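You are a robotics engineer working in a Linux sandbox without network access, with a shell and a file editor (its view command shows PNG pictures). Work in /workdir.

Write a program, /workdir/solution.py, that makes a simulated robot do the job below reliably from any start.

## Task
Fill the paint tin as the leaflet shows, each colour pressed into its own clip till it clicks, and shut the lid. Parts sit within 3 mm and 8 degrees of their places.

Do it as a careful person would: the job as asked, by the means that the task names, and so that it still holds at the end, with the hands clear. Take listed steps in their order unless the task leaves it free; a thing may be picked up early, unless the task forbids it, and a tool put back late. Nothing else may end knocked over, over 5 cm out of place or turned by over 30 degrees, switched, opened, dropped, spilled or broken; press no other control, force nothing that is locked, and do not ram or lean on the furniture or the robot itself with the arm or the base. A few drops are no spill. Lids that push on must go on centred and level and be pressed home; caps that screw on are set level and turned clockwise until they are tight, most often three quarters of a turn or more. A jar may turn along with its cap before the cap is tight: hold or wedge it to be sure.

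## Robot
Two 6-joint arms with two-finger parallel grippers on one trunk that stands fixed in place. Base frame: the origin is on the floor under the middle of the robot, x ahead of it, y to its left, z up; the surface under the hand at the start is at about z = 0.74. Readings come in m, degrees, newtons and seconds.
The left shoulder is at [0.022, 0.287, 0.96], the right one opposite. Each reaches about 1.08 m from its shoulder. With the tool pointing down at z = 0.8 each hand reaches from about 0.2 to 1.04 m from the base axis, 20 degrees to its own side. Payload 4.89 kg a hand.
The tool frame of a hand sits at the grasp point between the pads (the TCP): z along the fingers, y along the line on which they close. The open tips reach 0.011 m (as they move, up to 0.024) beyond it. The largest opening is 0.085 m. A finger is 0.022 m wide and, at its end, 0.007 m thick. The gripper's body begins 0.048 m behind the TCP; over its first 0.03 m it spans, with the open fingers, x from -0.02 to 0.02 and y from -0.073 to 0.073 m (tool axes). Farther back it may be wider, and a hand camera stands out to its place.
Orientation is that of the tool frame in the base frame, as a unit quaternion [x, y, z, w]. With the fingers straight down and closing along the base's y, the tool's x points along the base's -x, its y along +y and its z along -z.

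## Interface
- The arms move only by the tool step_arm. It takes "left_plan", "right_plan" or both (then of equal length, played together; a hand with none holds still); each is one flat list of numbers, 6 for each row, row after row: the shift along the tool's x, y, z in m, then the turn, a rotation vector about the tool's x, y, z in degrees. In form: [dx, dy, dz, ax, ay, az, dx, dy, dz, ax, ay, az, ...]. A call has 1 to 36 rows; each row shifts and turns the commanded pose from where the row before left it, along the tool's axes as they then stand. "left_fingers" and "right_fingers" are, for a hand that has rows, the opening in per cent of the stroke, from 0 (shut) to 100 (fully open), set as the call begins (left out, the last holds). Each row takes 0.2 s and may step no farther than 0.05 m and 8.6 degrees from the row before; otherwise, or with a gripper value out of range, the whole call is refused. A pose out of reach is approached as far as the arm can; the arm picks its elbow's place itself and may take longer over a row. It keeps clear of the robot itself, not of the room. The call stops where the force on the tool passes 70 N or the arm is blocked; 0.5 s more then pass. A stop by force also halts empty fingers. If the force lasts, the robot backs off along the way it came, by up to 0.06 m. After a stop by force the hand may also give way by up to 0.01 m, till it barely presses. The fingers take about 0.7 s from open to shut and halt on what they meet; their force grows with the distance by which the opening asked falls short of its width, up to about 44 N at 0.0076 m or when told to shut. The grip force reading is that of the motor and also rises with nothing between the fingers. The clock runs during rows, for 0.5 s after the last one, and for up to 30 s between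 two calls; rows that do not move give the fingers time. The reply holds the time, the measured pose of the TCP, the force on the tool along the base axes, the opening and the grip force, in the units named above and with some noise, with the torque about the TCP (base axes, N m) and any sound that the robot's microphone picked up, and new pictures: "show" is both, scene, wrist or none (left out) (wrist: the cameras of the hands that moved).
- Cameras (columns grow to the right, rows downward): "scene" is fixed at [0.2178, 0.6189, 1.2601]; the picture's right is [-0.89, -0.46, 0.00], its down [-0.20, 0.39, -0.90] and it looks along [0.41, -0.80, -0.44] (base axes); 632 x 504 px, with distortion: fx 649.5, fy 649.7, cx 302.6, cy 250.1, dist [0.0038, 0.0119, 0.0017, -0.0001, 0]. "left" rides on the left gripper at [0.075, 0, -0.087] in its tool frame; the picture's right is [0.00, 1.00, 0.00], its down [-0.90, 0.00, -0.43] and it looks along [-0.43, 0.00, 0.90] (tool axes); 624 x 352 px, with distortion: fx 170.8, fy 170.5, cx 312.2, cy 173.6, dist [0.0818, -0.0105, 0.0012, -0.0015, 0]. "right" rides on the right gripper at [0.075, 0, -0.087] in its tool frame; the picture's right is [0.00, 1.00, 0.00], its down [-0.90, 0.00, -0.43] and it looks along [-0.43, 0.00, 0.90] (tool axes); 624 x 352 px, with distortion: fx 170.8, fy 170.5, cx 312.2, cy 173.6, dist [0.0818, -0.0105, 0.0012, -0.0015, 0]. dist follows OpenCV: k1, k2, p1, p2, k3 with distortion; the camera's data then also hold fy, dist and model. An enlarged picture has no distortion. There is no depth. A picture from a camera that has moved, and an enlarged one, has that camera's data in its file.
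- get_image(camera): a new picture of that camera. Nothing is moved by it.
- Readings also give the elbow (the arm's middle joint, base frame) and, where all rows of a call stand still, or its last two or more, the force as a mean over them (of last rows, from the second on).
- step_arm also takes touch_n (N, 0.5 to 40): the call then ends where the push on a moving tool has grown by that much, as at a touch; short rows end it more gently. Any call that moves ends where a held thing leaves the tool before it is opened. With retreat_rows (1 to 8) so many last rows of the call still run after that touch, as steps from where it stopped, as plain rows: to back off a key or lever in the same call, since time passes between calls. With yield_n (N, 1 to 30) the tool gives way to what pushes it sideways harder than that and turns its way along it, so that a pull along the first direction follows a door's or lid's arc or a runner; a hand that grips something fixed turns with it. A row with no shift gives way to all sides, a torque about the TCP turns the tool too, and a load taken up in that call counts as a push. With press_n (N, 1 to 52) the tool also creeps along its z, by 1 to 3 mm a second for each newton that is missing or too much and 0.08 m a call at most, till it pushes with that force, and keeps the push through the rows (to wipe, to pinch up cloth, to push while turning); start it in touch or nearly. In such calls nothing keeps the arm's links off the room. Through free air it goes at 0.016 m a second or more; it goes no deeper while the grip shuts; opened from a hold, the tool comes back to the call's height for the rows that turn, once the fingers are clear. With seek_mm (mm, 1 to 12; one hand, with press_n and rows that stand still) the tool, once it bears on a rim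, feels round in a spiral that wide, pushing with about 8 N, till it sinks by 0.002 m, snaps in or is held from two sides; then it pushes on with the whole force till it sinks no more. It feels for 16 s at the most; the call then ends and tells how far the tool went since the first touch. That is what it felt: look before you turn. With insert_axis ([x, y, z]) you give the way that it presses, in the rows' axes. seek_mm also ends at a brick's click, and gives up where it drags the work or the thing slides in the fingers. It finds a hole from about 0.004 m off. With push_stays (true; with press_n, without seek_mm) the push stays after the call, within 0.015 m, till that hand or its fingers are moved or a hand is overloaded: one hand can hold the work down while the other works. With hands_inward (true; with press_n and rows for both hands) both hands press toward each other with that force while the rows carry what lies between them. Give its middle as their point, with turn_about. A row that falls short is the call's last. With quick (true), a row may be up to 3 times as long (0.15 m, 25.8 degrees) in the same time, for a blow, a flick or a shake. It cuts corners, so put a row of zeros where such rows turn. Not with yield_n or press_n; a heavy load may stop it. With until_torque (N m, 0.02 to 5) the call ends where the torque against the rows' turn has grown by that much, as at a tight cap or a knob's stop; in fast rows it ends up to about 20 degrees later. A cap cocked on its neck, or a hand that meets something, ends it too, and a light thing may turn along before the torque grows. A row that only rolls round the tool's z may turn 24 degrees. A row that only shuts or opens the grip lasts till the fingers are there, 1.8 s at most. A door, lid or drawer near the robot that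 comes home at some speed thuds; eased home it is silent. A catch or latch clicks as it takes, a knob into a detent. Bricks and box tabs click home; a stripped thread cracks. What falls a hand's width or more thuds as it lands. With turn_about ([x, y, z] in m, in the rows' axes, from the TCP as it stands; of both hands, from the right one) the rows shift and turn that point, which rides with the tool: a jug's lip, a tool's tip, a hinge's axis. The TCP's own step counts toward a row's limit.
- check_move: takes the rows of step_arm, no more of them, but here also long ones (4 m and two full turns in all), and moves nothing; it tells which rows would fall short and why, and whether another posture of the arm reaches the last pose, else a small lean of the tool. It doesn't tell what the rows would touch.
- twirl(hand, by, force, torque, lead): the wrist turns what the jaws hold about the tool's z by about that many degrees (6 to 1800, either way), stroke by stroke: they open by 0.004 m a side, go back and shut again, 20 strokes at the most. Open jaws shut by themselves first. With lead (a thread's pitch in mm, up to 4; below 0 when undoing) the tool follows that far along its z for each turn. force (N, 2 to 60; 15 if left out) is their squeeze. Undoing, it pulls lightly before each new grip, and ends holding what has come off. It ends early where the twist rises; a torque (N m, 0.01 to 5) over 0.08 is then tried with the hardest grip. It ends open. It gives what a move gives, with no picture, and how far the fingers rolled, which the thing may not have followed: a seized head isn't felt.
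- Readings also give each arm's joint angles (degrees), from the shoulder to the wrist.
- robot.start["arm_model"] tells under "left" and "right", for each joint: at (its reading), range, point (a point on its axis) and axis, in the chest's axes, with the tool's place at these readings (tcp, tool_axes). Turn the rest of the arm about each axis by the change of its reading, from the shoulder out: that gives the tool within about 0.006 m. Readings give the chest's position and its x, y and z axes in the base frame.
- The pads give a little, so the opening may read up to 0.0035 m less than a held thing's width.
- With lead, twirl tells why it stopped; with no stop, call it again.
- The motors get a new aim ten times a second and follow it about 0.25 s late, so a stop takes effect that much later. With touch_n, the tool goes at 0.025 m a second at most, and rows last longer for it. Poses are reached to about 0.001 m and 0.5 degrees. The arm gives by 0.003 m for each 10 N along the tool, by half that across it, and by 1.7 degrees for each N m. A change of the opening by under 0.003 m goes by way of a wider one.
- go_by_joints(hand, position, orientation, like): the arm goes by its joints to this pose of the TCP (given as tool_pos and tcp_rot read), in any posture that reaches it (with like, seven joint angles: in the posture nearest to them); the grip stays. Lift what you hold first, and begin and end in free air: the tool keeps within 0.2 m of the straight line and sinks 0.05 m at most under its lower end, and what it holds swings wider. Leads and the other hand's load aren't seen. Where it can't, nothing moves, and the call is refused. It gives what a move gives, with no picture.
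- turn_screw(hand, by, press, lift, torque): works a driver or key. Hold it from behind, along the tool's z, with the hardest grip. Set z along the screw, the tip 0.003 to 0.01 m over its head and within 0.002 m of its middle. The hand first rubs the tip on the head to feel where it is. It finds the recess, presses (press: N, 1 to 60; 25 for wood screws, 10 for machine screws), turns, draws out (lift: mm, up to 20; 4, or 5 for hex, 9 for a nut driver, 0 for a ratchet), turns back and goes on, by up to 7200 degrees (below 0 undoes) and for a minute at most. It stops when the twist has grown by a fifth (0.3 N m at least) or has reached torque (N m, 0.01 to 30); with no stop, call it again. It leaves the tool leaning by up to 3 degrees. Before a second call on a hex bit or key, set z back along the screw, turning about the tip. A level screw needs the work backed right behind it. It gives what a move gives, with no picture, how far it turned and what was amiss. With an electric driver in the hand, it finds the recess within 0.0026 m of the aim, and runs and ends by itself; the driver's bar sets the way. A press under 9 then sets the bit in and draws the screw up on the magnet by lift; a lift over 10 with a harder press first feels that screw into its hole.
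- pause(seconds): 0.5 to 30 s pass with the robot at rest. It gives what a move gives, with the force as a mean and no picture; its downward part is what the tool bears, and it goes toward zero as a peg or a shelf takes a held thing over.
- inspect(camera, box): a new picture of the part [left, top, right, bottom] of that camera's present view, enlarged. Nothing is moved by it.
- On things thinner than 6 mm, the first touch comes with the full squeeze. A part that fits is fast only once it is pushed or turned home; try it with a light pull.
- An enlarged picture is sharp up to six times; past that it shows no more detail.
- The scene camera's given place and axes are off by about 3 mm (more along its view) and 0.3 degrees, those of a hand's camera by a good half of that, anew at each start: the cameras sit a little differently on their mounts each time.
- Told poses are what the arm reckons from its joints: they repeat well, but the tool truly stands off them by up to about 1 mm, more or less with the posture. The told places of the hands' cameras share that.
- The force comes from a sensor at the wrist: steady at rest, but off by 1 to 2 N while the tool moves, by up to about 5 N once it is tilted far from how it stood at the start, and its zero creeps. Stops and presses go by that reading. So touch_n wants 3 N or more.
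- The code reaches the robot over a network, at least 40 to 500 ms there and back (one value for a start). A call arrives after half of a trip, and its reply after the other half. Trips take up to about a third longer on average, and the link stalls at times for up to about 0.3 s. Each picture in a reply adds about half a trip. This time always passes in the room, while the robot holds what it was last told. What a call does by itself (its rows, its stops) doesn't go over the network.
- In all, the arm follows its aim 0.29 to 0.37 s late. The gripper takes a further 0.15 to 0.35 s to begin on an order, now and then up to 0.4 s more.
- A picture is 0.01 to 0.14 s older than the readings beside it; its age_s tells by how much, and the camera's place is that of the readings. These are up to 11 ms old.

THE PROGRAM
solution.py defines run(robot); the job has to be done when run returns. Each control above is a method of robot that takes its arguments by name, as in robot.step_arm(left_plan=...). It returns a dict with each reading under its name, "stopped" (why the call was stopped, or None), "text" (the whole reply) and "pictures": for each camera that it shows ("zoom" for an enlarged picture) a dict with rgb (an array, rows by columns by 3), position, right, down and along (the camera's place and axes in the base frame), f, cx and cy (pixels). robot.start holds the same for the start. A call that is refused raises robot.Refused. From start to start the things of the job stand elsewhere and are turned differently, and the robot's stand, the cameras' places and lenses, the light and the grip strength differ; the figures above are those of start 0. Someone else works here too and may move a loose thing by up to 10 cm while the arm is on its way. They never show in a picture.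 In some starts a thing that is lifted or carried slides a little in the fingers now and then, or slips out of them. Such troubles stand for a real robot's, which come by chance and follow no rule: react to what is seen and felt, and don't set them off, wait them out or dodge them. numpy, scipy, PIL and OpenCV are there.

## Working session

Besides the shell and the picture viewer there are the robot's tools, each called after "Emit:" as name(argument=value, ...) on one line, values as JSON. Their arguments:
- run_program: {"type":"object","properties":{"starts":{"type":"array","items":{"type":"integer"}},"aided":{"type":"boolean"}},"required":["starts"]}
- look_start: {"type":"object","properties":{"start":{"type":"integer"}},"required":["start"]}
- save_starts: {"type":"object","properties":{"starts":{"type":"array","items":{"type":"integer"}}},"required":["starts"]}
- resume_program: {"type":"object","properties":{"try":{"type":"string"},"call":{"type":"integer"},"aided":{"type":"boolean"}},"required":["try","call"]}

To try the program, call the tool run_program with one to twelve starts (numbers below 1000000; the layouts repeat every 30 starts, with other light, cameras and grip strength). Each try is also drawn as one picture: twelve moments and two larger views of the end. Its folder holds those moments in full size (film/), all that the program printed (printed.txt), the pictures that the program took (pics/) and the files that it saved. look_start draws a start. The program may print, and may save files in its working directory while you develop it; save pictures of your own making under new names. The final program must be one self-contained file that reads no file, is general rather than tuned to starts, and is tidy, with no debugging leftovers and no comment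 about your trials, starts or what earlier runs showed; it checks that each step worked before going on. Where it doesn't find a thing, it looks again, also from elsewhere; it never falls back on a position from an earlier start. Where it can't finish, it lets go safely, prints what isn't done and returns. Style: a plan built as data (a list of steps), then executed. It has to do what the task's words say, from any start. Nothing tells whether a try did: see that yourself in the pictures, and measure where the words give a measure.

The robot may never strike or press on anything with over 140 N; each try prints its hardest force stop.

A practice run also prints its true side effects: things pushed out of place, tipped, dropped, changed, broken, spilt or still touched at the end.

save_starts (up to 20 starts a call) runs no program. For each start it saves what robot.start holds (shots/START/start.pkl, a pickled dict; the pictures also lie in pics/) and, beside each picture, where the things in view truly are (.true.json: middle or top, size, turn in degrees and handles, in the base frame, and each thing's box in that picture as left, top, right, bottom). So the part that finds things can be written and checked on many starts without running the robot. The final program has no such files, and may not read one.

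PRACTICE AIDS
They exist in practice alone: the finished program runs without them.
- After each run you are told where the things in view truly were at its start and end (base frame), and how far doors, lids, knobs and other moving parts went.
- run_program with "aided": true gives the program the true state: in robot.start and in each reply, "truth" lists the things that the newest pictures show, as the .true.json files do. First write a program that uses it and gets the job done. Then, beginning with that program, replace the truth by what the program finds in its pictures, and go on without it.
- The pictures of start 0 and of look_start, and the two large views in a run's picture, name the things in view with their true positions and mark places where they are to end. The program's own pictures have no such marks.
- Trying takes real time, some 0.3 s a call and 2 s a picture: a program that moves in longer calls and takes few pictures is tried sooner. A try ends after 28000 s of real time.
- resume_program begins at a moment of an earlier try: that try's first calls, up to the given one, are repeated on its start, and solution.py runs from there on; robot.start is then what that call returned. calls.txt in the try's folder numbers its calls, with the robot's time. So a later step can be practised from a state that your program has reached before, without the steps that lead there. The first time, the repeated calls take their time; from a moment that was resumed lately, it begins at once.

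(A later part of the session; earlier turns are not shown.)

```bash
cd /workdir; cat src/d_hands.py src/e_bench.py
```

```text
# ---------------------------------------------------------------- hands

FLIP = tilt(about_y=180)  # fingers down, the camera looking toward +x
PLATES = np.array([[0, 0, 1, 11], [1, 0, 0, 0], [0, 1, 0, 0], [0, 0, 0, 1.0]])
STROKE = 85.0
ROLL_LIMIT = 166.0
MAX_ROWS = 36


class Trouble(Exception):
    """Something did not go as planned."""


def tip_reach(opening):
    """How far the finger tips stand beyond the TCP; they swing on links."""
    return np.sqrt(57.15 ** 2 - (opening / 2 - 4.9) ** 2) - 32.8


def tool_at(tips, opening):
    """The tool's pose from that of the middle between its tips, whose z points back along the fingers."""
    return tips @ FLIP @ pose(z=-tip_reach(opening))


def gripper_spheres(opening):
    """The gripper with its camera as rows of x, y, z and radius in the tool frame."""
    tip, pad = tip_reach(opening), opening / 2
    low, knuckle = np.array([pad + 27, tip - 49]), np.array([min(57.5 + 0.3 * pad, 63), -64 - 0.5 * pad])
    finger = [[x, pad + y, tip - z, 1] for x in (-10, -3.5, 3.5, 10) for y in (1, 6.5) for z in (1, 10)]
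    finger += [[x, pad + 9, tip - z, 5] for x in (-4, 4) for z in (10, 20, 32)]
    finger += [[x, *(low + t * (knuckle - low)), 7] for x in (-10, 0, 10) for t in np.linspace(0, 1, 6)]
    finger += [[x, 13 + t * (pad - 5.5), -78 + t * (tip + 36), 7] for x in (-14, 14) for t in (0, 0.5, 1)]
    body = [[25 * np.cos(a), 25 * np.sin(a), -108, 14] for a in np.arange(10) * np.pi / 5]
    body += [[0, 0, -135, 40], [0, 0, -175, 44], [0, 0, -242, 60], [82, 0, -98, 21], [55, 0, -113, 9]]
    body += [[-45, y, z, 14] for y in (-9, 9) for z in (-92, -110)]
    return np.vstack([finger, np.multiply(finger, [1, -1, 1, 1]), body])


def finger_outline(opening):
    """The grey plates of the fingers, in PLATES, a frame on their side toward the camera."""
    pad, end = opening / 2, tip_reach(opening) - 3
    rows = [[side * (pad + y), end - z, depth, side, 0, ALWAYS, 0, EITHER] for side in (-1, 1)
            for y, depth in ((0, -22), (1.47, 0), (6.51, 0)) for z in range(5, 32, 2)]
    rows += [[side * (pad + y), end - z, 0, 0, 1, ALWAYS, 0, change] for side in (-1, 1)
             for y in np.linspace(2.9, 5.1, 6) for z, change in ((0, BRIGHTER), (34.1, EITHER))]
    return np.array(rows)


class Link:
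    """Calls the robot, and keeps its latest readings and what it heard."""

    def __init__(self, robot):
        self.robot = robot
        self.readings = dict(robot.start)
        self.heard = Counter()

    def call(self, control, **arguments):
        try:
            reply = getattr(self.robot, control)(**arguments)
        except self.robot.Refused as refusal:
            raise Trouble(f'{control} was refused: {refusal}') from refusal
        self.readings.update(reply)
        for line in reply['text'].splitlines():
            if line.startswith('heard'):
                self.heard.update(line.replace(',', ' ').split())
        return reply


class Hand:
    """One arm with its gripper and camera."""

    def __init__(self, link, name):
        self.link, self.name = link, name
        start = link.robot.start
        self.aim = self.tool = self.told_tool()
        self.wide = View(start['pictures'][name])
        self.camera = inverse(self.tool) @ self.wide.told
        self.mount = np.eye(4)
        self.calibrated = False
        model = start['arm_model'][name]
        points, across = 1000 * np.array(model['point']), np.array(model['axis'][1])
        in_plane = points - np.outer(points @ across, across)
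        along = np.array(model['tool_axes'][2])
        from_wrist = 1000 * np.array(model['tcp']) - points[5]
        self.shoulder = points[0] + 1000 * np.array(start['chest position'])
        self.side_offset = (points[5] - points[0]) @ across
        self.stretch = np.linalg.norm(np.diff(in_plane[[0, 3, 4]], axis=0), axis=1).sum()
        self.tool_length = from_wrist @ along
        self.wrist_link = np.linalg.norm(from_wrist - self.tool_length * along)

    def told_tool(self):
        frame = pose(*1000 * np.array(self.link.readings[self.name + '_tool_pos']))
        frame[:3, :3] = Rotation.from_quat(self.link.readings[self.name + '_tcp_rot']).as_matrix()
        return frame

    @property
    def opening(self):
        return 1000 * self.link.readings[self.name + '_opening']

    def posture(self, tools):
        """For a stack of tool poses: spare reach, pan, wrist roll and the wrist's two joints."""
        wrist = tools[:, :3, 3] - self.tool_length * tools[:, :3, 2]
        x, y, _ = (wrist - self.shoulder).T
        radius = np.hypot(x, y)
        pan = np.arctan2(y, x) - np.arcsin(np.clip(self.side_offset / radius, -1, 1))
        across = np.c_[-np.sin(pan), np.cos(pan), np.zeros(len(pan))]
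        ahead = np.cross(tools[:, :3, 2], across)
        ahead /= np.linalg.norm(ahead, axis=1)[:, None]
        second = wrist - self.wrist_link * ahead
        first = second - self.side_offset * across
        roll = np.arctan2(-(ahead * tools[:, :3, 1]).sum(1), -(ahead * tools[:, :3, 0]).sum(1))
        spare = np.minimum(self.stretch - np.linalg.norm(first - self.shoulder, axis=1), radius - 290)
        return spare, np.degrees(pan), np.degrees(roll), np.stack([first, second], 1)

    def spare_reach(self, tools):
        """The least reach left over at these poses; below zero where one can't be taken."""
        spare, _, roll, _ = self.posture(np.array(tools))
        return min(spare.min() - 3, 10 * (ROLL_LIMIT - abs(roll).max()))

    def clearances(self, tools, spheres, boxes):
        tools = np.array(tools)
        centres = np.einsum('nij,kj->nki', tools[:, :3, :3], spheres[:, :3]) + tools[:, None, :3, 3]
        centres = np.concatenate([centres, self.posture(tools)[3]], axis=1)
        return (box_distances(boxes, centres) - np.r_[spheres[:, 3], 68, 68]).min(1)

    def coordinates(self, tool):
        """Position, yaw and leans of a pose, the yaw unwound as the wrist has to turn."""
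        yaw, pitch, bank = Rotation.from_matrix((tool @ FLIP)[:3, :3]).as_euler('ZYX', degrees=True)
        _, pan, roll, _ = self.posture(tool[None])
        return np.r_[tool[:3, 3], pan + roll + wrap(yaw - pan - roll), pitch, bank]

    def between(self, first, second, step, turn, eased=False):
        """The poses on the straight way from one pose to another, without the first."""
        start = self.coordinates(first)
        change = self.coordinates(second) - start
        count = max(np.linalg.norm(change[:3]) / step, abs(change[3:]).sum() / turn)
        shares = np.linspace(0, 1, int(count * (np.pi / 2 if eased else 1)) + 2)[1:]
        values = start + ((1 - np.cos(np.pi * shares)) / 2 if eased else shares)[:, None] * change
        tools = np.tile(np.eye(4), (len(values), 1, 1))
        tools[:, :3, :3] = Rotation.from_euler('ZYX', values[:, 3:], degrees=True).as_matrix()
        tools[:, :3, 3] = values[:, :3]
        return tools @ FLIP

    def move(self, *targets, step=45.0, opening=None, still=0, touch=None, bearing=False):
        """Go through the targets, and return why the arm stopped short, if it did."""
        path = [self.aim]
        for target in targets:
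            path.extend(self.between(path[-1], target, step, 8.4, eased=touch is None))
        path.extend([path[-1]] * max(still, 0 if targets else 1))
        for begin in range(0, len(path) - 1, MAX_ROWS):
            piece = path[begin:begin + MAX_ROWS + 1]
            rows = np.array([untwist(inverse(a) @ b) for a, b in zip(piece, piece[1:])])
            rows[:, :3] /= 1000
            arguments = {self.name + '_plan': rows.round(7).ravel().tolist()}
            if opening is not None and begin == 0:
                arguments[self.name + '_fingers'] = float(np.clip(100 * opening / STROKE, 0, 100))
            if touch is not None:
                arguments['touch_n'] = touch
            stopped = self.link.call('step_arm', **arguments)['stopped']
            self.track(piece, stopped, bearing)
            if stopped:
                return stopped
        return None

    def track(self, piece, stopped, bearing):
        """Rows build on the commanded pose, which no reading tells; keep an estimate of it."""
        self.aim, self.tool = piece[-1], self.told_tool()
        error = untwist(inverse(self.aim) @ self.tool)
        if stopped or not bearing:
            far_off = stopped or abs(error).max() > 2.5
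            self.aim = self.aim @ twist(error * (1.0 if far_off else 0.4))

    def look(self, points):
        """An enlarged picture that holds these points of the room."""
        pixels = self.wide.project(np.asarray(points), self.tool @ self.camera)
        size = self.wide.size
        span = np.clip(pixels.max(0) - pixels.min(0), size / 6, size)
        corner = np.clip((pixels.max(0) + pixels.min(0) - span) / 2, 0, size - span)
        return self.enlarge([*corner, *(corner + span)])

    def overview(self):
        """An enlarged picture of all that lies before the finger tips."""
        (x, y), f = self.wide.middle, self.wide.focal[0]
        return self.enlarge([x - f, max(y - f, 0), x + f, y + 0.12 * f])

    def enlarge(self, box):
        reply = self.link.call('inspect', camera=self.name, box=[int(value) for value in box])
        view = View(reply['pictures']['zoom'], self.mount)
        self.tool = view.told @ inverse(self.camera)
        return view

    def calibrate(self):
        """Learn how the camera sits on its mount from where it sees the open fingers."""
        view = self.look(apply(self.tool, list(product((-16, 16), (-55, 55), (-32, 18)))))
        outline, plates = finger_outline(self.opening), self.tool @ PLATES
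        fits = [fit_outline(view, search_outline(view, plates @ pose(z=depth), outline, 7, 0), outline,
                            (0, 1, 2), reaches=(0.9, 0.6, 0.4)) for depth in (-3, -1.5, 0, 1.5, 3)]
        match = max(fits, key=Match.share)
        tips = match_outline(view, match.frame, outline[outline[:, 7] == BRIGHTER], 0.8, ())
        if match.share() > 0.65 and tips.share(0.5) > 0.7:
            self.mount = inverse(view.told) @ plates @ inverse(match.frame) @ view.frame
            self.calibrated = True

    def finger_boxes(self):
        """What the gripper hides from its own camera."""
        pad, tip = self.opening / 2, tip_reach(self.opening)
        pieces = [(pad + 4.2, tip - 19, (11.5, 4, 20)), (pad + 10, tip - 22, (9, 6, 18)),
                  (pad + 18, tip - 65, (18, 22, 26)), (20, -110, (30, 20, 40))]
        return [(self.tool @ pose(0, side * y, z), np.array(half)) for y, z, half in pieces for side in (-1, 1)]

    def route(self, goal, spheres, boxes, detours, climb_cost):
        """The cheapest free way to a pose, as a list of poses, by way of any of the detours."""
        nodes = [self.aim, goal] + [node for node in detours if self.spare_reach([node]) > 0]
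        room = self.clearances(nodes, spheres, boxes)
        places = np.array([self.coordinates(node) for node in nodes])
        lengths = np.linalg.norm((places[:, None] - places) * [1, 1, 1, 0.7, 2, 2], axis=2)
        heights = places[:, 2] - places[:, 2].min()
        costs = 40 + lengths * (1 + climb_cost * (heights[:, None] + heights) / 200)

        @cache
        def gap(first, second):
            tools = self.between(nodes[first], nodes[second], 9.0, 5.0)
            spare, _, roll, _ = self.posture(tools)
            if spare.min() < 0 or abs(roll).max() > ROLL_LIMIT + 5:
                return -np.inf
            least = self.clearances(tools, spheres, boxes).min()
            at_ends = min(room[0] if first == 0 else np.inf, room[1] if second == 1 else np.inf)
            return np.inf if least > at_ends - 1 else least

        for margin in (8, 4, 1):
            queue, reached = [(0.0, 0.0, [0])], set(np.flatnonzero(room[2:] < margin) + 2)
            while queue:
                _, cost, path = heapq.heappop(queue)
                if path[-1] in reached or (len(path) > 1 and gap(*path[-2:]) < margin):
                    continue
                if path[-1] == 1:
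                    return [nodes[index] for index in path[1:]]
                reached.add(path[-1])
                for index in set(range(len(nodes))) - reached:
                    further = cost + costs[path[-1], index]
                    heapq.heappush(queue, (further + lengths[index, 1], further, path + [index]))
        raise Trouble(f'the {self.name} hand finds no free way')


# ---------------------------------------------------------------- what is known, and what follows from it

HOVER = pose(z=-45)  # from a grasp back to where the hand looks at the part
CARRY_HEIGHT = 32.0
GRIP_MARGIN = 10.0
LID_HOLDS = [(44, 30), (36, 40), (60, 20)]  # openings with which the fingers straddle the lid, and their leans
SQUEEZE = 12.0
FACES = [tilt(), tilt(180), tilt(90), tilt(-90), tilt(0, 90), tilt(0, -90)]
TABLE_BOX = pose(z=TABLE - 100), np.array([2000, 2000, 100])


@dataclass
class Grasp:
    part: Part
    hold: np.ndarray  # the tool in the part's frame
    width: float
    cost: float
    rest: np.ndarray = None  # for a tumbled part: its pose when it is set down on the table's origin
    hand: Hand = None
    seat: np.ndarray = None  # where this hold can put the part, in the tin's frame

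    @property
    def shut(self):
        return max(self.width - SQUEEZE, 0) if self.rest is None else 0

    def holds(self):
        return self.shut + 5 < self.hand.opening < self.width + 2.5


def upright_grasps(part, leans):
    """The ways to hold a part from above."""
    x, y, z = part.kind.grip_point
    for lean, yaw in product(leans, part.kind.grip_yaws):
        width = 2 * part.kind.half[0 if yaw % 180 else 1]
        tips = pose(x, y, max(z, 1.5 + 11 * abs(np.sin(np.radians(lean)))), yaw) @ tilt(about_y=lean)
        yield Grasp(part, tool_at(tips, width), width, 3 * abs(lean))


def righting_grasps(part):
    """The ways to hold a tumbled part; taken aslant and set down aslant the other way, it makes a quarter turn."""
    kind, middle = part.kind, pose(z=part.kind.half[2])
    lying = max(FACES, key=lambda face: (part.frame @ face)[2, 2])
    body = np.array(list(product(np.linspace(-0.9, 0.9, 9), repeat=3))) * kind.half
    for yaw, lean in product(range(0, 360, 15), range(-75, 76, 15)):
        turn = lying @ pose(yaw=yaw) @ tilt(about_y=lean)
        radial = kind is DIPPER and abs(turn[2, 1]) < 0.1
        askew = 0 if radial else abs(wrap(yaw, 90))
        steepness = np.degrees(np.arccos(np.clip((part.frame @ turn)[2, 2], -1, 1)))
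        if steepness > 52 or (askew and abs(lean) > 15):
            continue
        width = 2 * (kind.half[0] if radial else abs(turn[:3, 1]) @ kind.half)
        for back, aside, roll in product((-1, 1, 3, 5, 8), (0, -3, 3, -6, 6), (0, 90, -90)):
            tips = turn @ pose(aside, 0, back)
            upright = tilt(about_y=lean + roll) @ turn.T
            upright = raised(upright, abs(upright[2, :3]) @ kind.half if kind is not DIPPER else
                             kind.half[2 if abs(upright[2, 2]) > 0.5 else 0])
            if abs(lean + roll) > 45 or apply(upright @ tips, [[-11, 0, 0], [11, 0, 0]])[:, 2].min() < 1.2:
                continue
            x, _, z = apply(inverse(tips), body * UP if radial else body).T
            covered = np.mean((abs(x) < 11) & (z > 0))
            turns_left = 1 - (abs(upright[2, 2]) if kind is PAD else upright[2, 2])
            cost = 150 * turns_left + upright[2, 3] + 0.4 * steepness + 2 * askew + 100 * max(0.5 - covered, 0)
            if covered > 0.22:
                yield Grasp(part, tool_at(middle @ tips, width), width, cost, upright @ inverse(middle))


def staging(seat):
    """Where a part waits over the tray, far enough forward for the hand to clear the lid."""
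    return pose(0, min(10 - seat[1, 3], 0), CARRY_HEIGHT - seat[2, 3]) @ seat


def entry(seat):
    """Where a part passes between its staging and its seat."""
    return pose(0, -4 if seat[1, 3] > 10 else 0, 16) @ seat


class Bench:
    """Where everything on the table is, as far as it has been seen."""

    def __init__(self, hands):
        self.hands = hands
        self.parts = list_parts()
        self.tin = None
        self.lid_angle = LID_OPEN
        self.room = []
        self.brush_rest = []
        self.known_table = []

    def lid_boxes(self):
        lid = lid_frame(self.tin, self.lid_angle)
        return [(lid @ pose(z=6.5), np.array([94, 58, 6.5])), (lid @ pose(0, -59.5, 3), np.array([18, 3, 5]))]

    def tray_boxes(self):
        return [TIN.box(self.tin)] + [(self.tin @ pose(x, 0, 10), np.array([3, 8, 3.5])) for x in BRUSH_HOLDERS]

    def fixed_boxes(self):
        return self.room + ([] if self.tin is None else self.lid_boxes() + self.tray_boxes())

    def tray(self):
        """The tin as it looks now: the rims of the seated blocks add to its outline."""
        rims = [BLOCK.outline[::3] + np.pad(part.seat[:3, 3], (0, 5))
                for part in self.parts.values() if part.seated and part.kind is BLOCK]
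        return replace(TIN, outline=np.vstack([TIN.outline, *rims]), rough=np.vstack([TIN.rough, *rims]))

    def place_of(self, part):
        return self.tin @ part.seat if part.seated and self.tin is not None else part.frame

    def part_boxes(self, without=None):
        places = [(part, self.place_of(part)) for part in self.parts.values() if part is not without]
        return [part.kind.box(frame) for part, frame in places if frame is not None]

    def boxes(self, without=None):
        rest = [] if without is self.parts['brush'] else self.brush_rest
        return self.fixed_boxes() + rest + self.part_boxes(without)

    def is_in_seat(self, part, frame, within):
        """Whether a pose puts the part's middle and ends where its seat wants them."""
        seat, ends = self.tin @ part.seat, part.kind.corners(pose(), 0).reshape(2, 4, 3).mean(1)
        if part.kind is DIPPER:
            ends = np.outer([0, 2 * part.kind.half[2]], UP)
        return any(np.linalg.norm(apply(seat @ pose(yaw=turn), ends) - apply(frame, ends), axis=1).max() < within
                   for turn in part.kind.turns)

    def seat_for(self, grasp):
        """The better way round to seat a part so held, fingers fore and aft of it, and what that costs."""
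        options = [(None, 60.0)]
        for turn in grasp.part.kind.turns:
            seat = grasp.part.seat @ pose(yaw=turn)
            tool = seat @ grasp.hold
            tools = [self.tin @ tool, self.tin @ staging(seat) @ grasp.hold]
            if (abs(tool[1, 1]) > 0.95 and lean_of(tool) < grasp.part.kind.seat_lean + 1 and grasp.hand.spare_reach(tools) > 0
                    and grasp.hand.clearances(tools, gripper_spheres(grasp.width), self.room).min() > 8):
                camera_outside = abs(tool[0, 3] + 75 * tool[0, 0]) > 100
                options.append((seat, 20.0 * camera_outside + abs(grasp.hand.posture(np.array(tools))[2][0]) / 30))
        return min(options, key=lambda option: option[1])

    def workable(self, grasps, frame):
        """Of the grasps of a part lying at that frame, those that a hand can reach, in the clear and in sight."""
        found, boxes = [], None
        for grasp, hand in product(grasps, self.hands):
            kind = grasp.part.kind
            boxes = boxes or [box for box in self.boxes(without=grasp.part)
                              if box_distances([box], frame[:3, 3]) < (500 if max(box[1]) > 90 else 180)]
            tools = [frame @ grasp.hold @ pose(z=back) for back in np.linspace(0, 2 * HOVER[2, 3], 11)]
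            spheres = gripper_spheres(grasp.width + GRIP_MARGIN)
            if hand.spare_reach(tools) < 2 or hand.clearances(tools[:1], spheres, boxes + [TABLE_BOX])[0] < 0.8:
                continue
            room = hand.clearances(tools, spheres, boxes).min()
            grasp = replace(grasp, hand=hand, cost=grasp.cost + 4 * max(10 - room, 0) + 30 * max(3 - room, 0))
            if grasp.rest is None:
                eye = (tools[0] @ HOVER @ hand.camera)[:3, 3]
                hidden = hidden_from(eye, boxes, apply(frame, kind.outline[:, :3])).mean()
                grasp.seat, seat_cost = self.seat_for(grasp)
                grasp.cost += seat_cost + 100 * hidden + 500 * (hidden > 0.3)
            if room > 0.8 and grasp.cost < 500:
                found.append(grasp)
        return found

    def resting_place(self, grasp, near):
        """A free place on the table for a held part, from which it can be taken on."""
        part, hand, boxes = grasp.part, grasp.hand, self.boxes()
        hull = cv2.convexHull(np.float32(self.known_table))
        spots = grid(np.arange(300, 950, 25), np.arange(-550, 300, 25), TABLE).reshape(-1, 3)
        spots = [spot for spot in spots if cv2.pointPolygonTest(hull, tuple(spot[:2]), True) > 10]
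        spots.sort(key=lambda spot: np.linalg.norm(spot - near[:3, 3]) + 0.7 * np.linalg.norm(spot - self.tin[:3, 3]))
        spheres = gripper_spheres(grasp.width + GRIP_MARGIN)
        spine = [[part.kind.middle_x + share * part.kind.half[0], 0, 5] for share in np.linspace(-1, 1, 5)]
        rest = pose() if grasp.rest is None else grasp.rest

        def handy(frame):
            if grasp.rest is not None:
                return box_distances(self.fixed_boxes(), frame[:3, 3]) > 85
            return any(onward.seat is not None and onward.hand.spare_reach([frame @ onward.hold]) > 25
                       and onward.cost < 45 for onward in self.workable(upright_grasps(part, (0,)), frame))

        for space, spot, turn in product((42, 27), spots, (0, 45, -45, 90, -90, 180)):
            frame = pose(*spot, yaw_of(near @ inverse(rest)) + turn) @ rest
            tools = [frame @ grasp.hold, frame @ grasp.hold @ HOVER, raised(frame, CARRY_HEIGHT) @ grasp.hold]
            if (box_distances(boxes, apply(frame, spine)).min() > space and hand.spare_reach(tools) > 30
                    and hand.clearances(tools, spheres, self.fixed_boxes()).min() > 25
                    and hand.clearances(tools, spheres, boxes).min() > 8 and handy(frame)):
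                return frame
        raise Trouble('there is no free place to set it down')

    def viewpoints(self, cells):
        """Free poses for an overview: the hand, its pose, and which of the cells it sees from there."""
        boxes, found = self.fixed_boxes(), []
        tools = [pose(x, y, TABLE + z, yaw) @ FLIP for x, y, z, yaw in product(
            range(400, 950, 75), range(-450, 301, 75), (260, 335), (0, 90, 180, 270))]
        for hand in self.hands:
            for tool, room in zip(tools, hand.clearances(tools, gripper_spheres(STROKE), boxes)):
                if room > 25 and hand.spare_reach([tool]) > 5:
                    camera = tool @ hand.camera
                    x, y, depth = apply(inverse(camera), cells).T
                    seen = (abs(x) < 0.75 * depth) & (y > -0.85 * depth) & (y < 0.04 * depth)
                    seen[seen] = ~hidden_from(camera[:3, 3], [(box, half + 5) for box, half in boxes], cells[seen])
                    found.append((hand, tool, seen))
        return found

    def close_viewpoints(self, hand, centre):
        """Four free poses, turned alike and wide apart, from which a hand's camera sees a place."""
        boxes, options = self.fixed_boxes(), [(0, [])]
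        around = centre + grid((-30, 0, 30), (-30, 0, 30), 0).reshape(-1, 3)
        for yaw in (0, 90, 270, 180):
            tools = [pose(*centre[:2], TABLE + z, yaw) @ pose(x, y) @ FLIP
                     for z, x, y in product((150, 220), (5, 50, 95), range(-140, 141, 70))]
            tools = [tool for tool, room in zip(tools, hand.clearances(tools, gripper_spheres(STROKE), boxes))
                     if room > 12 and hand.spare_reach([tool]) > 5]
            if len(tools) < 4:
                continue
            eyes = np.array([(tool @ hand.camera)[:3, 3] for tool in tools])
            hidden = np.array([hidden_from(eye, boxes, around).mean() for eye in eyes])
            slopes = (eyes - centre)[:, :2] / (eyes - centre)[:, 2:]
            fours = np.array(list(combinations(range(len(tools)), 4)))
            spread = np.linalg.norm(slopes[fours][:, None] - slopes[fours][:, :, None], axis=3) ** 0.5
            merits = spread.mean((1, 2)) - hidden[fours].mean(1)
            options.append((merits.max(), [tools[index] for index in fours[merits.argmax()]]))
        return max(options, key=lambda option: round(option[0], 3))[1]

    def lid_way(self, angle, hands):
        """A hand, its opening, and the poses by which its front finger leads the lid's edge to that angle."""
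        roots = np.sqrt([self.lid_angle - 1, (angle or -1.5) + 4])
        angles = np.linspace(*roots, int(np.ptp(roots) / 0.13) + 2) ** 2 - 4  # ever slower toward shut
        for (gap, steepest), hand, x, yaw in product(LID_HOLDS, hands, (-45, 45), (0, 180)):
            tools = []
            for now in angles:
                edge = apply(HINGE @ tilt(-now), [x, -LID_LENGTH, 0])
                depth = min(22, now / 2 + 5, (edge[2] - HINGE[2, 3]) * np.cos(np.radians(steepest)) - 0.6)
                tips = pose(*edge) @ tilt(np.clip(90 - now, 0, steepest)) @ pose(0, gap / 2, -depth, yaw)
                tools.append(self.tin @ tool_at(tips, gap))
            whole = [tools[0] @ HOVER, *tools, tools[-1] @ HOVER]
            if hand.spare_reach(whole) > 0 and hand.clearances(whole, gripper_spheres(gap), self.room).min() > 6:
                return hand, gap, whole
        raise Trouble('no hand can lead the lid')
```

```bash
cd /workdir; cat src/f_job.py
```

```text
# ---------------------------------------------------------------- the job

ATTEMPTS = 14
SURVEY = [(700, -180, 0), (700, -390, -15), (700, 30, -15), (820, -180, 0), (560, -180, 0), (760, -390, 0), (760, 30, 0)]
NUDGES = [(0, 0), (0, 0), (1.1, 0), (-1.1, 0), (0, 1), (0, -1), (2, 0), (-2, 0), (1, 1), (-1, -1), (1, -1), (-1, 1)]


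class Job:
    def __init__(self, robot):
        self.link = Link(robot)
        self.hands = [Hand(self.link, name) for name in ('right', 'left')]
        self.hand = self.hands[1]
        self.bench = Bench(self.hands)
        self.held = None

    # ------------------------------------------------------------ getting about

    def travel(self, goal, opening=None):
        """Take the working hand to a pose; with a part in it, keep low where there is a way."""
        hand, tin = self.hand, self.bench.tin
        spheres = gripper_spheres(hand.opening)
        if self.held:
            corners = self.held.part.kind.corners(inverse(self.held.hold), 0)
            spheres = np.vstack([spheres, np.c_[corners, np.zeros(8)]])
        detours = [end @ pose(z=-back) for end in (hand.aim, goal) for back in (50, 110)]
        detours += [raised(end, TABLE + z - end[2, 3]) for end in (hand.aim, goal) for z in (190, 335)]
        if tin is not None and self.held:
            ring = apply(tin, [[x, y, 0] for x in (-180, 0, 180) for y in (-10, 200)])
            detours += [pose(x - end[0, 3], y - end[1, 3]) @ end for x, y, _ in ring for end in (hand.aim, goal)]
        way = hand.route(goal, spheres, self.bench.boxes(), detours, climb_cost=4 if self.held else 0)
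        self.go(*way, step=36 if self.held else 45, still=1)
        if opening is not None and not self.held and abs(opening - hand.opening) > 3.2:
            self.go(opening=opening)

    def go(self, *targets, **manner):
        stopped = self.hand.move(*targets, **manner)
        if stopped:
            raise Trouble(stopped.split(';')[0])
        if targets and abs(untwist(inverse(targets[-1]) @ self.hand.tool)).max() > 4:
            raise Trouble(f'the {self.hand.name} hand fell short of its pose')

    def park(self):
        self.travel(pose(380, self.hand.shoulder[1], TABLE + 440) @ FLIP)

    def use(self, hand):
        if hand is not self.hand:
            self.park()
            self.hand = hand
        for x, y in ((430, 330), (430, 200), (520, 260)):
            if not hand.calibrated:
                self.travel(pose(x, np.copysign(y, hand.shoulder[1]), TABLE + 230) @ FLIP, STROKE)
                hand.calibrate()
        if not hand.calibrated:
            raise Trouble(f'the {hand.name} camera does not show its fingers')

    # ------------------------------------------------------------ looking

    def blinds(self, without=None):
        """What may stand between the working hand's camera and a part or the tray."""
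        boxes = self.bench.room + self.bench.lid_boxes() + self.bench.part_boxes(without) + self.hand.finger_boxes()
        if self.held and self.held.part is not without:
            boxes.append(self.held.part.kind.box(self.hand.tool @ inverse(self.held.hold)))
        return boxes

    def find_tin(self):
        """Find the tin and, the first time, the leaflet that stands behind it and the wall beside the table."""
        self.use(self.held.hand if self.held else self.hands[0])
        views, found = [], False
        for x, y, lean in SURVEY:
            self.travel(pose(x, y, TABLE + 350) @ tilt(about_y=lean) @ FLIP, STROKE)
            views.append(self.hand.overview())
            found = found or self.spot_tin(views[-1])
            if found and (self.bench.room or len(views) > 2 and self.map_room(views)):
                return
        raise Trouble('the tin or the leaflet was not found')

    def spot_tin(self, view):
        for guess in spot(view, TIN.pattern, TABLE, [])[:3]:
            sighting = measure_either_way(self.hand.look(TIN.corners(guess, 15)), self.bench.tray(), guess, [], 12)
            if sighting.good:
                self.bench.tin = sighting.frame
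                return True
        return False

    def map_room(self, views):
        x, y, _ = self.bench.tin[:3, 3]
        blinds = [(frame, half + 8) for frame, half in self.bench.fixed_boxes()]
        foot = straight_border(views, pose(x + 60, y, TABLE), blinds)
        if foot is None:
            return False
        distance, ys, votes = foot
        fits = np.convolve(votes, np.ones(LEAFLET_WIDTH // 4), 'same')
        middles = ys[fits >= fits.max() - 1]
        board = pose(x + 60 + distance, y + middles.mean(), TABLE) @ tilt(about_y=30) @ pose(20, 0, 153)
        self.bench.room = [(board, np.array([20, (LEAFLET_WIDTH + np.ptp(middles)) / 2, 153]))]
        outward = pose(x, y - 200, TABLE, -90)
        wall = straight_border(views, outward, blinds + self.bench.room)
        if wall is not None:
            self.bench.room.append((outward @ pose(wall[0] + 100), np.array([100, 1000, 1000])))
        return True

    def missing(self):
        held = self.held and self.held.part
        return [part for part in self.bench.parts.values() if self.bench.place_of(part) is None and part is not held]

    def find_parts(self):
        self.use(self.hands[0])
        self.search(self.missing(), self.bench.tin[:3, 3] - [70, 0, 0], 400, looks=16)
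        if self.missing():
            raise Trouble('not found: ' + ', '.join(part.name for part in self.missing()))
        self.bench.known_table = [frame[:2, 3] for frame, _ in self.bench.part_boxes()]

    def find_again(self, part):
        """Look for a part that was moved or has fallen: closely where it was last seen, then farther around."""
        ring = [part.last_seen + 115 * pose(yaw=angle)[:3, 0] for angle in range(0, 360, 60)]
        efforts = [(self.look_closely, part, part.last_seen), (self.search, [part], part.last_seen, 130, 3),
                   *((self.look_closely, part, centre) for centre in ring),
                   (self.search, [part], part.last_seen, 400, 12)]
        for effort, *arguments in efforts:
            effort(*arguments)
            if part not in self.missing():
                return
        raise Trouble(f'the {part.name} was not found again')

    def look_closely(self, part, centre):
        """Look at a place from four sides for a part that may lie there any way up."""
        bench, views, centre = self.bench, [], np.r_[centre[:2], TABLE + 15]
        for hand in sorted(self.hands, key=lambda hand: hand is not self.hand):
            for tool in [] if views else bench.close_viewpoints(hand, centre):
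                self.use(hand)
                with suppress(Trouble):
                    self.travel(tool, STROKE)
                    views.append(hand.look(centre + grid((-85, 85), (-85, 85), 0).reshape(-1, 3)))
        if len(views) < 3:
            return
        frame, score = locate_fallen(views, part.kind, centre, 72, bench.fixed_boxes() + bench.brush_rest,
                                     bench.part_boxes())
        if score > part.kind.solid.least:
            part.frame = settled(part.kind, frame)
            part.seated = part.kind is not BLOCK and bench.is_in_seat(part, frame, 2.6)

    def search(self, wanted, centre, radius, looks):
        """Look over the table about a centre, each time from where most is left to see."""
        cells = grid(np.arange(310, 960, 16), np.arange(-600, 330, 16), TABLE + 12).reshape(-1, 3)
        cells = cells[(box_distances(self.bench.fixed_boxes(), cells) > 14)
                      & ~hidden_from(np.array([0, centre[1], TABLE + 50]), self.bench.room, cells)]
        weights = np.exp(-(np.linalg.norm((cells - centre)[:, :2], axis=1) / radius) ** 4) + 0.002
        options = self.bench.viewpoints(cells)
        for _ in range(looks):
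            if not set(wanted) & set(self.missing()):
                return
            gains = [weights[seen].sum() * (1 if hand is self.hand else 0.3) * (1.7 if tool[2, 3] < TABLE + 300 else 1)
                     for hand, tool, seen in options]
            hand, tool, seen = options.pop(int(np.argmax(gains)))
            with suppress(Trouble):
                self.use(hand)
                self.travel(tool, STROKE)
                self.take_in(hand.overview())
                weights[seen] *= 0.02

    def take_in(self, view):
        """Look closer at whatever in an overview may be a missing part."""
        bench = self.bench
        for kind in (BLOCK, BRUSH, PAD, DIPPER):
            if not any(part.kind is kind for part in self.missing()):
                continue
            tray = (bench.tin, np.array([96, 60, 16]))
            for guess in spot(view, kind.pattern, TABLE + kind.levels[0], bench.fixed_boxes() + [tray])[:16]:
                known = bench.part_boxes() + ([] if kind is BRUSH else bench.brush_rest)
                if box_distances(known, guess[:3, 3]) > 8 and any(part.kind is kind for part in self.missing()):
                    self.identify(kind, guess)

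    def identify(self, kind, guess):
        view, blinds = self.hand.look(kind.corners(guess, 35 if kind is BRUSH else 10)), self.bench.fixed_boxes()
        sighting = measure_either_way(view, kind, guess, blinds)
        if not sighting.good:
            return
        if kind is BLOCK:
            part = self.bench.parts[colour_name(face_colour(view, sighting.frame, blinds))]
        else:
            part = next(part for part in self.bench.parts.values() if part.kind is kind)
        if not part.seated:
            part.frame = sighting.frame
        if kind is BRUSH and not self.bench.brush_rest:
            self.bench.brush_rest = [(sighting.frame @ pose(kind.middle_x, 0, -2.4), np.array([50, 15, 7.5]))]

    def check_tin(self, seat):
        """Measure the tray anew about a seat; false if it is not there."""
        bench = self.bench
        ends = np.clip([seat[0, 3] - 125, seat[0, 3] + 125], -98, 98)
        view = self.hand.look(apply(bench.tin, [[x, y, 10] for x in ends for y in (-62, 62)]))
        sighting = measure(view, bench.tray(), bench.tin, self.blinds(), 6, 1.5)
        if sighting.good:
            bench.tin = sighting.frame
        return sighting.good

    def check_hold(self):
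        """Measure how the held part sits between the fingers, in which it may have slid or tipped."""
        grasp, hand = self.held, self.hand
        kind, guess = grasp.part.kind, hand.tool @ inverse(grasp.hold)
        view = hand.look(kind.corners(guess, 8))
        fingers = hand.finger_boxes()
        sighting = measure(view, kind, guess, fingers, 5, 4)
        if kind is BLOCK or not sighting.good:
            slid = max((measure(view, kind, guess @ pose(z=z), fingers, 5, 4, LEVEL) for z in (0, -2, -4, 2)),
                       key=lambda other: sum(other.shares))
            if not sighting.good or abs(slid.frame[2, 3] - guess[2, 3]) > 1.3:
                sighting = slid
        if sighting.good:
            grasp.hold = inverse(sighting.frame) @ hand.tool
        elif kind is BLOCK or not grasp.holds():
            raise Trouble('it does not sit in the fingers as it was taken')

    def shows_in_seat(self, part):
        seat = self.bench.tin @ part.seat
        sighting = measure(self.hand.look(part.kind.corners(seat, 10)), part.kind, seat, self.blinds(without=part), 4)
        return sighting.good and self.bench.is_in_seat(part, sighting.frame, 2.6)

    # ------------------------------------------------------------ handling parts

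    def choose_grasp(self, part):
        bench = self.bench
        grasps = bench.workable(righting_grasps(part) if part.tumbled else upright_grasps(part, (0,)), part.frame)
        if not part.tumbled and (part.misses or not any(grasp.cost < 45 for grasp in grasps)):
            grasps += bench.workable(upright_grasps(part, (-10, 10, -20, 20, -30, 30, -40, 40)), part.frame)

        def effort(grasp):
            tool = part.frame @ grasp.hold
            failures = sum(abs(untwist(inverse(miss) @ tool)).max() < 12 for miss in part.misses)
            roll = grasp.hand.posture(tool[None])[2][0]
            return (grasp.cost + 40 * failures + abs(roll) / 30
                    + 12 * (grasp.hand is not self.hand) + 14 * (grasp.hand.name == 'left'))

        return min(grasps, key=effort, default=None)

    def pick(self, grasp):
        part, hand, frame = grasp.part, grasp.hand, grasp.part.frame
        part.misses += (frame @ grasp.hold,)
        self.use(hand)
        self.travel(frame @ grasp.hold @ HOVER, grasp.width + GRIP_MARGIN)
        part.lose(near=frame)
        if grasp.rest is None:
            sighting = measure(hand.look(part.kind.corners(frame, 12)), part.kind, frame, self.blinds(), 7)
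            if not sighting.good:
                raise Trouble('it is not where it was')
            frame = sighting.frame
        tool = frame @ grasp.hold
        self.go(tool @ pose(z=-24), step=12)
        hand.move(tool, step=4, touch=6, still=1)
        if np.linalg.norm((hand.tool - tool)[:3, 3]) < 2.5:
            hand.move(opening=grasp.shut, bearing=True)
        if not grasp.holds():
            self.let_go(grasp.width + GRIP_MARGIN)
            raise Trouble('the fingers did not close on it')
        grasp.hold = grasp.hold @ twist(untwist(inverse(tool) @ hand.tool) * [1, 0, 1, 0, 1, 0])
        self.held = grasp
        if grasp.rest is None:
            self.check_hold()
        lifts = [raised(hand.aim, height) for height in np.linspace(8, CARRY_HEIGHT, 4)]
        free = hand.clearances(lifts, gripper_spheres(hand.opening), self.bench.boxes()).min() > 5
        self.go(lifts[-1] if free else hand.aim @ pose(z=-CARRY_HEIGHT), step=12)
        part.misses = part.misses[:-1]

    def let_go(self, opening, back=45):
        self.held = None
        self.hand.move(opening=opening, bearing=True)
        self.go(self.hand.aim @ pose(z=-back), step=12)

    def set_down(self):
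        """Put the held part on a free place of the table, to take it anew from there."""
        grasp, hand = self.held, self.hand
        frame = self.bench.resting_place(grasp, hand.tool @ inverse(grasp.hold))
        self.travel(raised(frame, CARRY_HEIGHT) @ grasp.hold)
        self.go(raised(frame, 12) @ grasp.hold, step=10)
        hand.move(raised(frame, -6) @ grasp.hold, step=1.2, touch=4)
        grasp.part.lose(near=frame)
        self.let_go(grasp.width + GRIP_MARGIN)
        if grasp.rest is None:
            grasp.part.frame = frame

    def stage(self, grasp, opening=None):
        """Bring the hand to wait over a seat, and measure the tray from there."""
        for _ in range(3):
            self.travel(self.bench.tin @ staging(grasp.seat) @ grasp.hold, opening)
            if self.check_tin(grasp.seat):
                return
            self.find_tin()
        raise Trouble('the tray cannot be made out')

    def insert(self):
        grasp, bench = self.held, self.bench
        part, seat = grasp.part, grasp.seat
        for x, y in NUDGES:
            self.stage(grasp)
            self.check_hold()
            self.go(bench.tin @ entry(seat) @ grasp.hold, step=12)
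            if self.press_home(bench.tin @ pose(x, y) @ seat):
                part.seated, part.grasp = True, grasp
                if part.kind is BLOCK:
                    self.hand.move(raised(self.hand.aim, -1.0), bearing=True)
                self.let_go(grasp.width + 3.5, back=10)
            self.go(bench.tin @ entry(seat) @ grasp.hold, bench.tin @ staging(seat) @ grasp.hold, step=12, still=1)
            if part.seated:
                if part.kind is not BLOCK and not self.shows_in_seat(part):
                    part.lose(near=bench.place_of(part))
                return
        raise Trouble('it does not go in')

    def press_home(self, frame):
        """Lower the held part into a seat; true once it is down, and for a block, has clicked."""
        grasp, hand, kind = self.held, self.hand, self.held.part.kind
        clicks = self.link.heard['snap']
        self.go(raised(frame, 13) @ grasp.hold, step=4)
        hand.move(raised(frame, POCKET_DEPTH + 2) @ grasp.hold, step=2, touch=4, still=1)
        hand.move(raised(frame, kind.lowest) @ grasp.hold, step=0.7, touch=4, bearing=True)
        height = (inverse(frame) @ hand.tool @ inverse(grasp.hold))[2, 3]
        if kind is not BLOCK:
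            return height < POCKET_DEPTH / 2 + max(kind.lowest, 0)
        if height < POCKET_DEPTH - 1 and self.link.heard['snap'] == clicks:
            hand.move(raised(frame, -8) @ grasp.hold, step=0.7, touch=12, bearing=True)
        return self.link.heard['snap'] > clicks

    def secure_clips(self):
        """If a clip was heard to let go, press the seated blocks with the finger tips till all have clicked."""
        heard, bench = self.link.heard, self.bench
        blocks = [part for part in bench.parts.values() if part.seated and part.kind is BLOCK]
        for part in sorted(blocks, key=lambda part: apart(bench.place_of(part), self.hand.tool)):
            if heard['snap'] - heard['pop'] >= len(blocks):
                return
            grasp = replace(part.grasp, hold=raised(part.grasp.hold, 6))
            self.use(grasp.hand)
            self.stage(grasp, opening=8)
            self.go(bench.tin @ raised(grasp.seat, 8) @ grasp.hold, step=8)
            self.hand.move(bench.tin @ raised(grasp.seat, -5) @ grasp.hold, step=0.7, touch=9, bearing=True)
            self.go(bench.tin @ entry(grasp.seat) @ grasp.hold, bench.tin @ staging(grasp.seat) @ grasp.hold, step=8)

    def fit(self, name):
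        """Bring one part into its seat; after a mishap, find it anew and try again."""
        part = self.bench.parts[name]
        for _ in range(ATTEMPTS):
            if part in self.missing():
                self.find_again(part)
            try:
                if not part.seated:
                    self.advance(part)
                self.secure_clips()
                if part.seated:
                    return
            except Trouble as trouble:
                print(f'{name}: {trouble}; trying again')
                self.recover()
        raise Trouble(f'the {name} could not be seated')

    def advance(self, part):
        """Take a loose part to its seat, or to where a hand can take it as the seat requires."""
        bench = self.bench
        grasp = self.choose_grasp(part)
        if grasp is None and bench.lid_angle == LID_OPEN:
            self.swing_lid(56)
            grasp = self.choose_grasp(part)
        if grasp is None:
            part.lose(near=part.frame)
        else:
            self.pick(grasp)
            if grasp.seat is None or bench.lid_angle < LID_OPEN:
                self.set_down()
            else:
                self.insert()
        if bench.lid_angle < LID_OPEN:
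            self.swing_lid(LID_OPEN)

    def recover(self):
        """Get the hand empty and into free air."""
        for _ in range(3):
            if self.held and self.held.holds():
                with suppress(Trouble):
                    self.set_down()
        if self.held and self.held.holds():
            self.hand.move(raised(self.hand.aim, TABLE - self.hand.aim[2, 3]), step=3, touch=4)
        if self.held:
            self.held.part.lose(near=self.hand.tool)
            self.held = None
            self.hand.move(opening=self.hand.opening + 4)
        if self.hand.aim[2, 3] < TABLE + 60:
            self.hand.move(self.hand.aim @ HOVER, step=12)

    def review(self):
        """Look the filled tray over, and seat anew whatever does not show in its place."""
        bench = self.bench
        for _ in range(3):
            tools = bench.close_viewpoints(self.hand, apply(bench.tin, [0, -10, 15]))
            doubtful = list(bench.parts.values())
            for tool in sorted(tools, key=lambda tool: apart(tool @ self.hand.camera, bench.tin)):
                self.travel(tool, STROKE)
                if self.check_tin(pose()):
                    doubtful = [part for part in doubtful if not self.shows_in_seat(part)]
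                if not doubtful:
                    return
            self.find_tin()
            for part in doubtful if len(doubtful) < len(bench.parts) else []:
                part.lose(near=bench.place_of(part))
                self.fit(part.name)
        raise Trouble('the tray does not look as the leaflet shows')

    # ------------------------------------------------------------ the lid

    def swing_lid(self, angle):
        hand, gap, tools = self.bench.lid_way(angle, sorted(self.hands, key=lambda hand: hand is not self.hand))
        self.use(hand)
        self.travel(tools[0], gap)
        self.go(tools[1], step=5, touch=6)
        hand.move(*tools[2:-1], touch=8)
        self.go(hand.aim @ HOVER, step=6)
        self.bench.lid_angle = angle + (gap - 14) / 2 if 55 < angle < self.bench.lid_angle else angle

    def lid_height(self):
        """Feel, with a light press near its front, how high the lid's top is."""
        hand, tin = self.hand, self.bench.tin
        tools = [tool_at(tin @ pose(0, -40, SHUT_HEIGHT, yaw), 8) for yaw in (0, 90, 180, 270)]
        room = hand.clearances(tools, gripper_spheres(STROKE), self.bench.room)
        tool = tools[np.argmax([min(free, hand.spare_reach([tool]), 40) for tool, free in zip(tools, room)])]
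        self.travel(tool @ HOVER, 8)
        hand.move(raised(tool, 6), step=4, touch=5)
        hand.move(raised(tool, -4), step=0.8, touch=5)
        height = SHUT_HEIGHT + hand.tool[2, 3] - tool[2, 3]
        self.go(tool @ HOVER, step=12)
        return height

    def shut_lid(self):
        for _ in range(3):
            with suppress(Trouble):
                self.swing_lid(0)
                if abs(self.lid_height() - SHUT_HEIGHT) < 2.2:
                    return
            self.recover()
            self.bench.lid_angle = LID_OPEN
            with suppress(Trouble):
                self.find_tin()
        raise Trouble('the lid does not shut')

    def withdraw(self):
        with suppress(Trouble):
            self.recover()
            self.park()


PLAN = [
    ('find the tin', Job.find_tin, ()),
    ('find the parts', Job.find_parts, ()),
    *((f'press the {colour} block into its clip', Job.fit, (colour,)) for colour in COLOURS),
    *((f'put the {name} in its place', Job.fit, (name,)) for name in ('dipper', 'pad', 'brush')),
    ('look the tray over', Job.review, ()),
    ('shut the lid', Job.shut_lid, ()),
]


def run(robot):
    job = Job(robot)
    for index, (_, action, arguments) in enumerate(PLAN):
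        try:
            action(job, *arguments)
        except Trouble as trouble:
            print(f'Stopped: {trouble}. Not done: ' + '; '.join(step[0] for step in PLAN[index:]) + '.')
            break
    job.withdraw()
```

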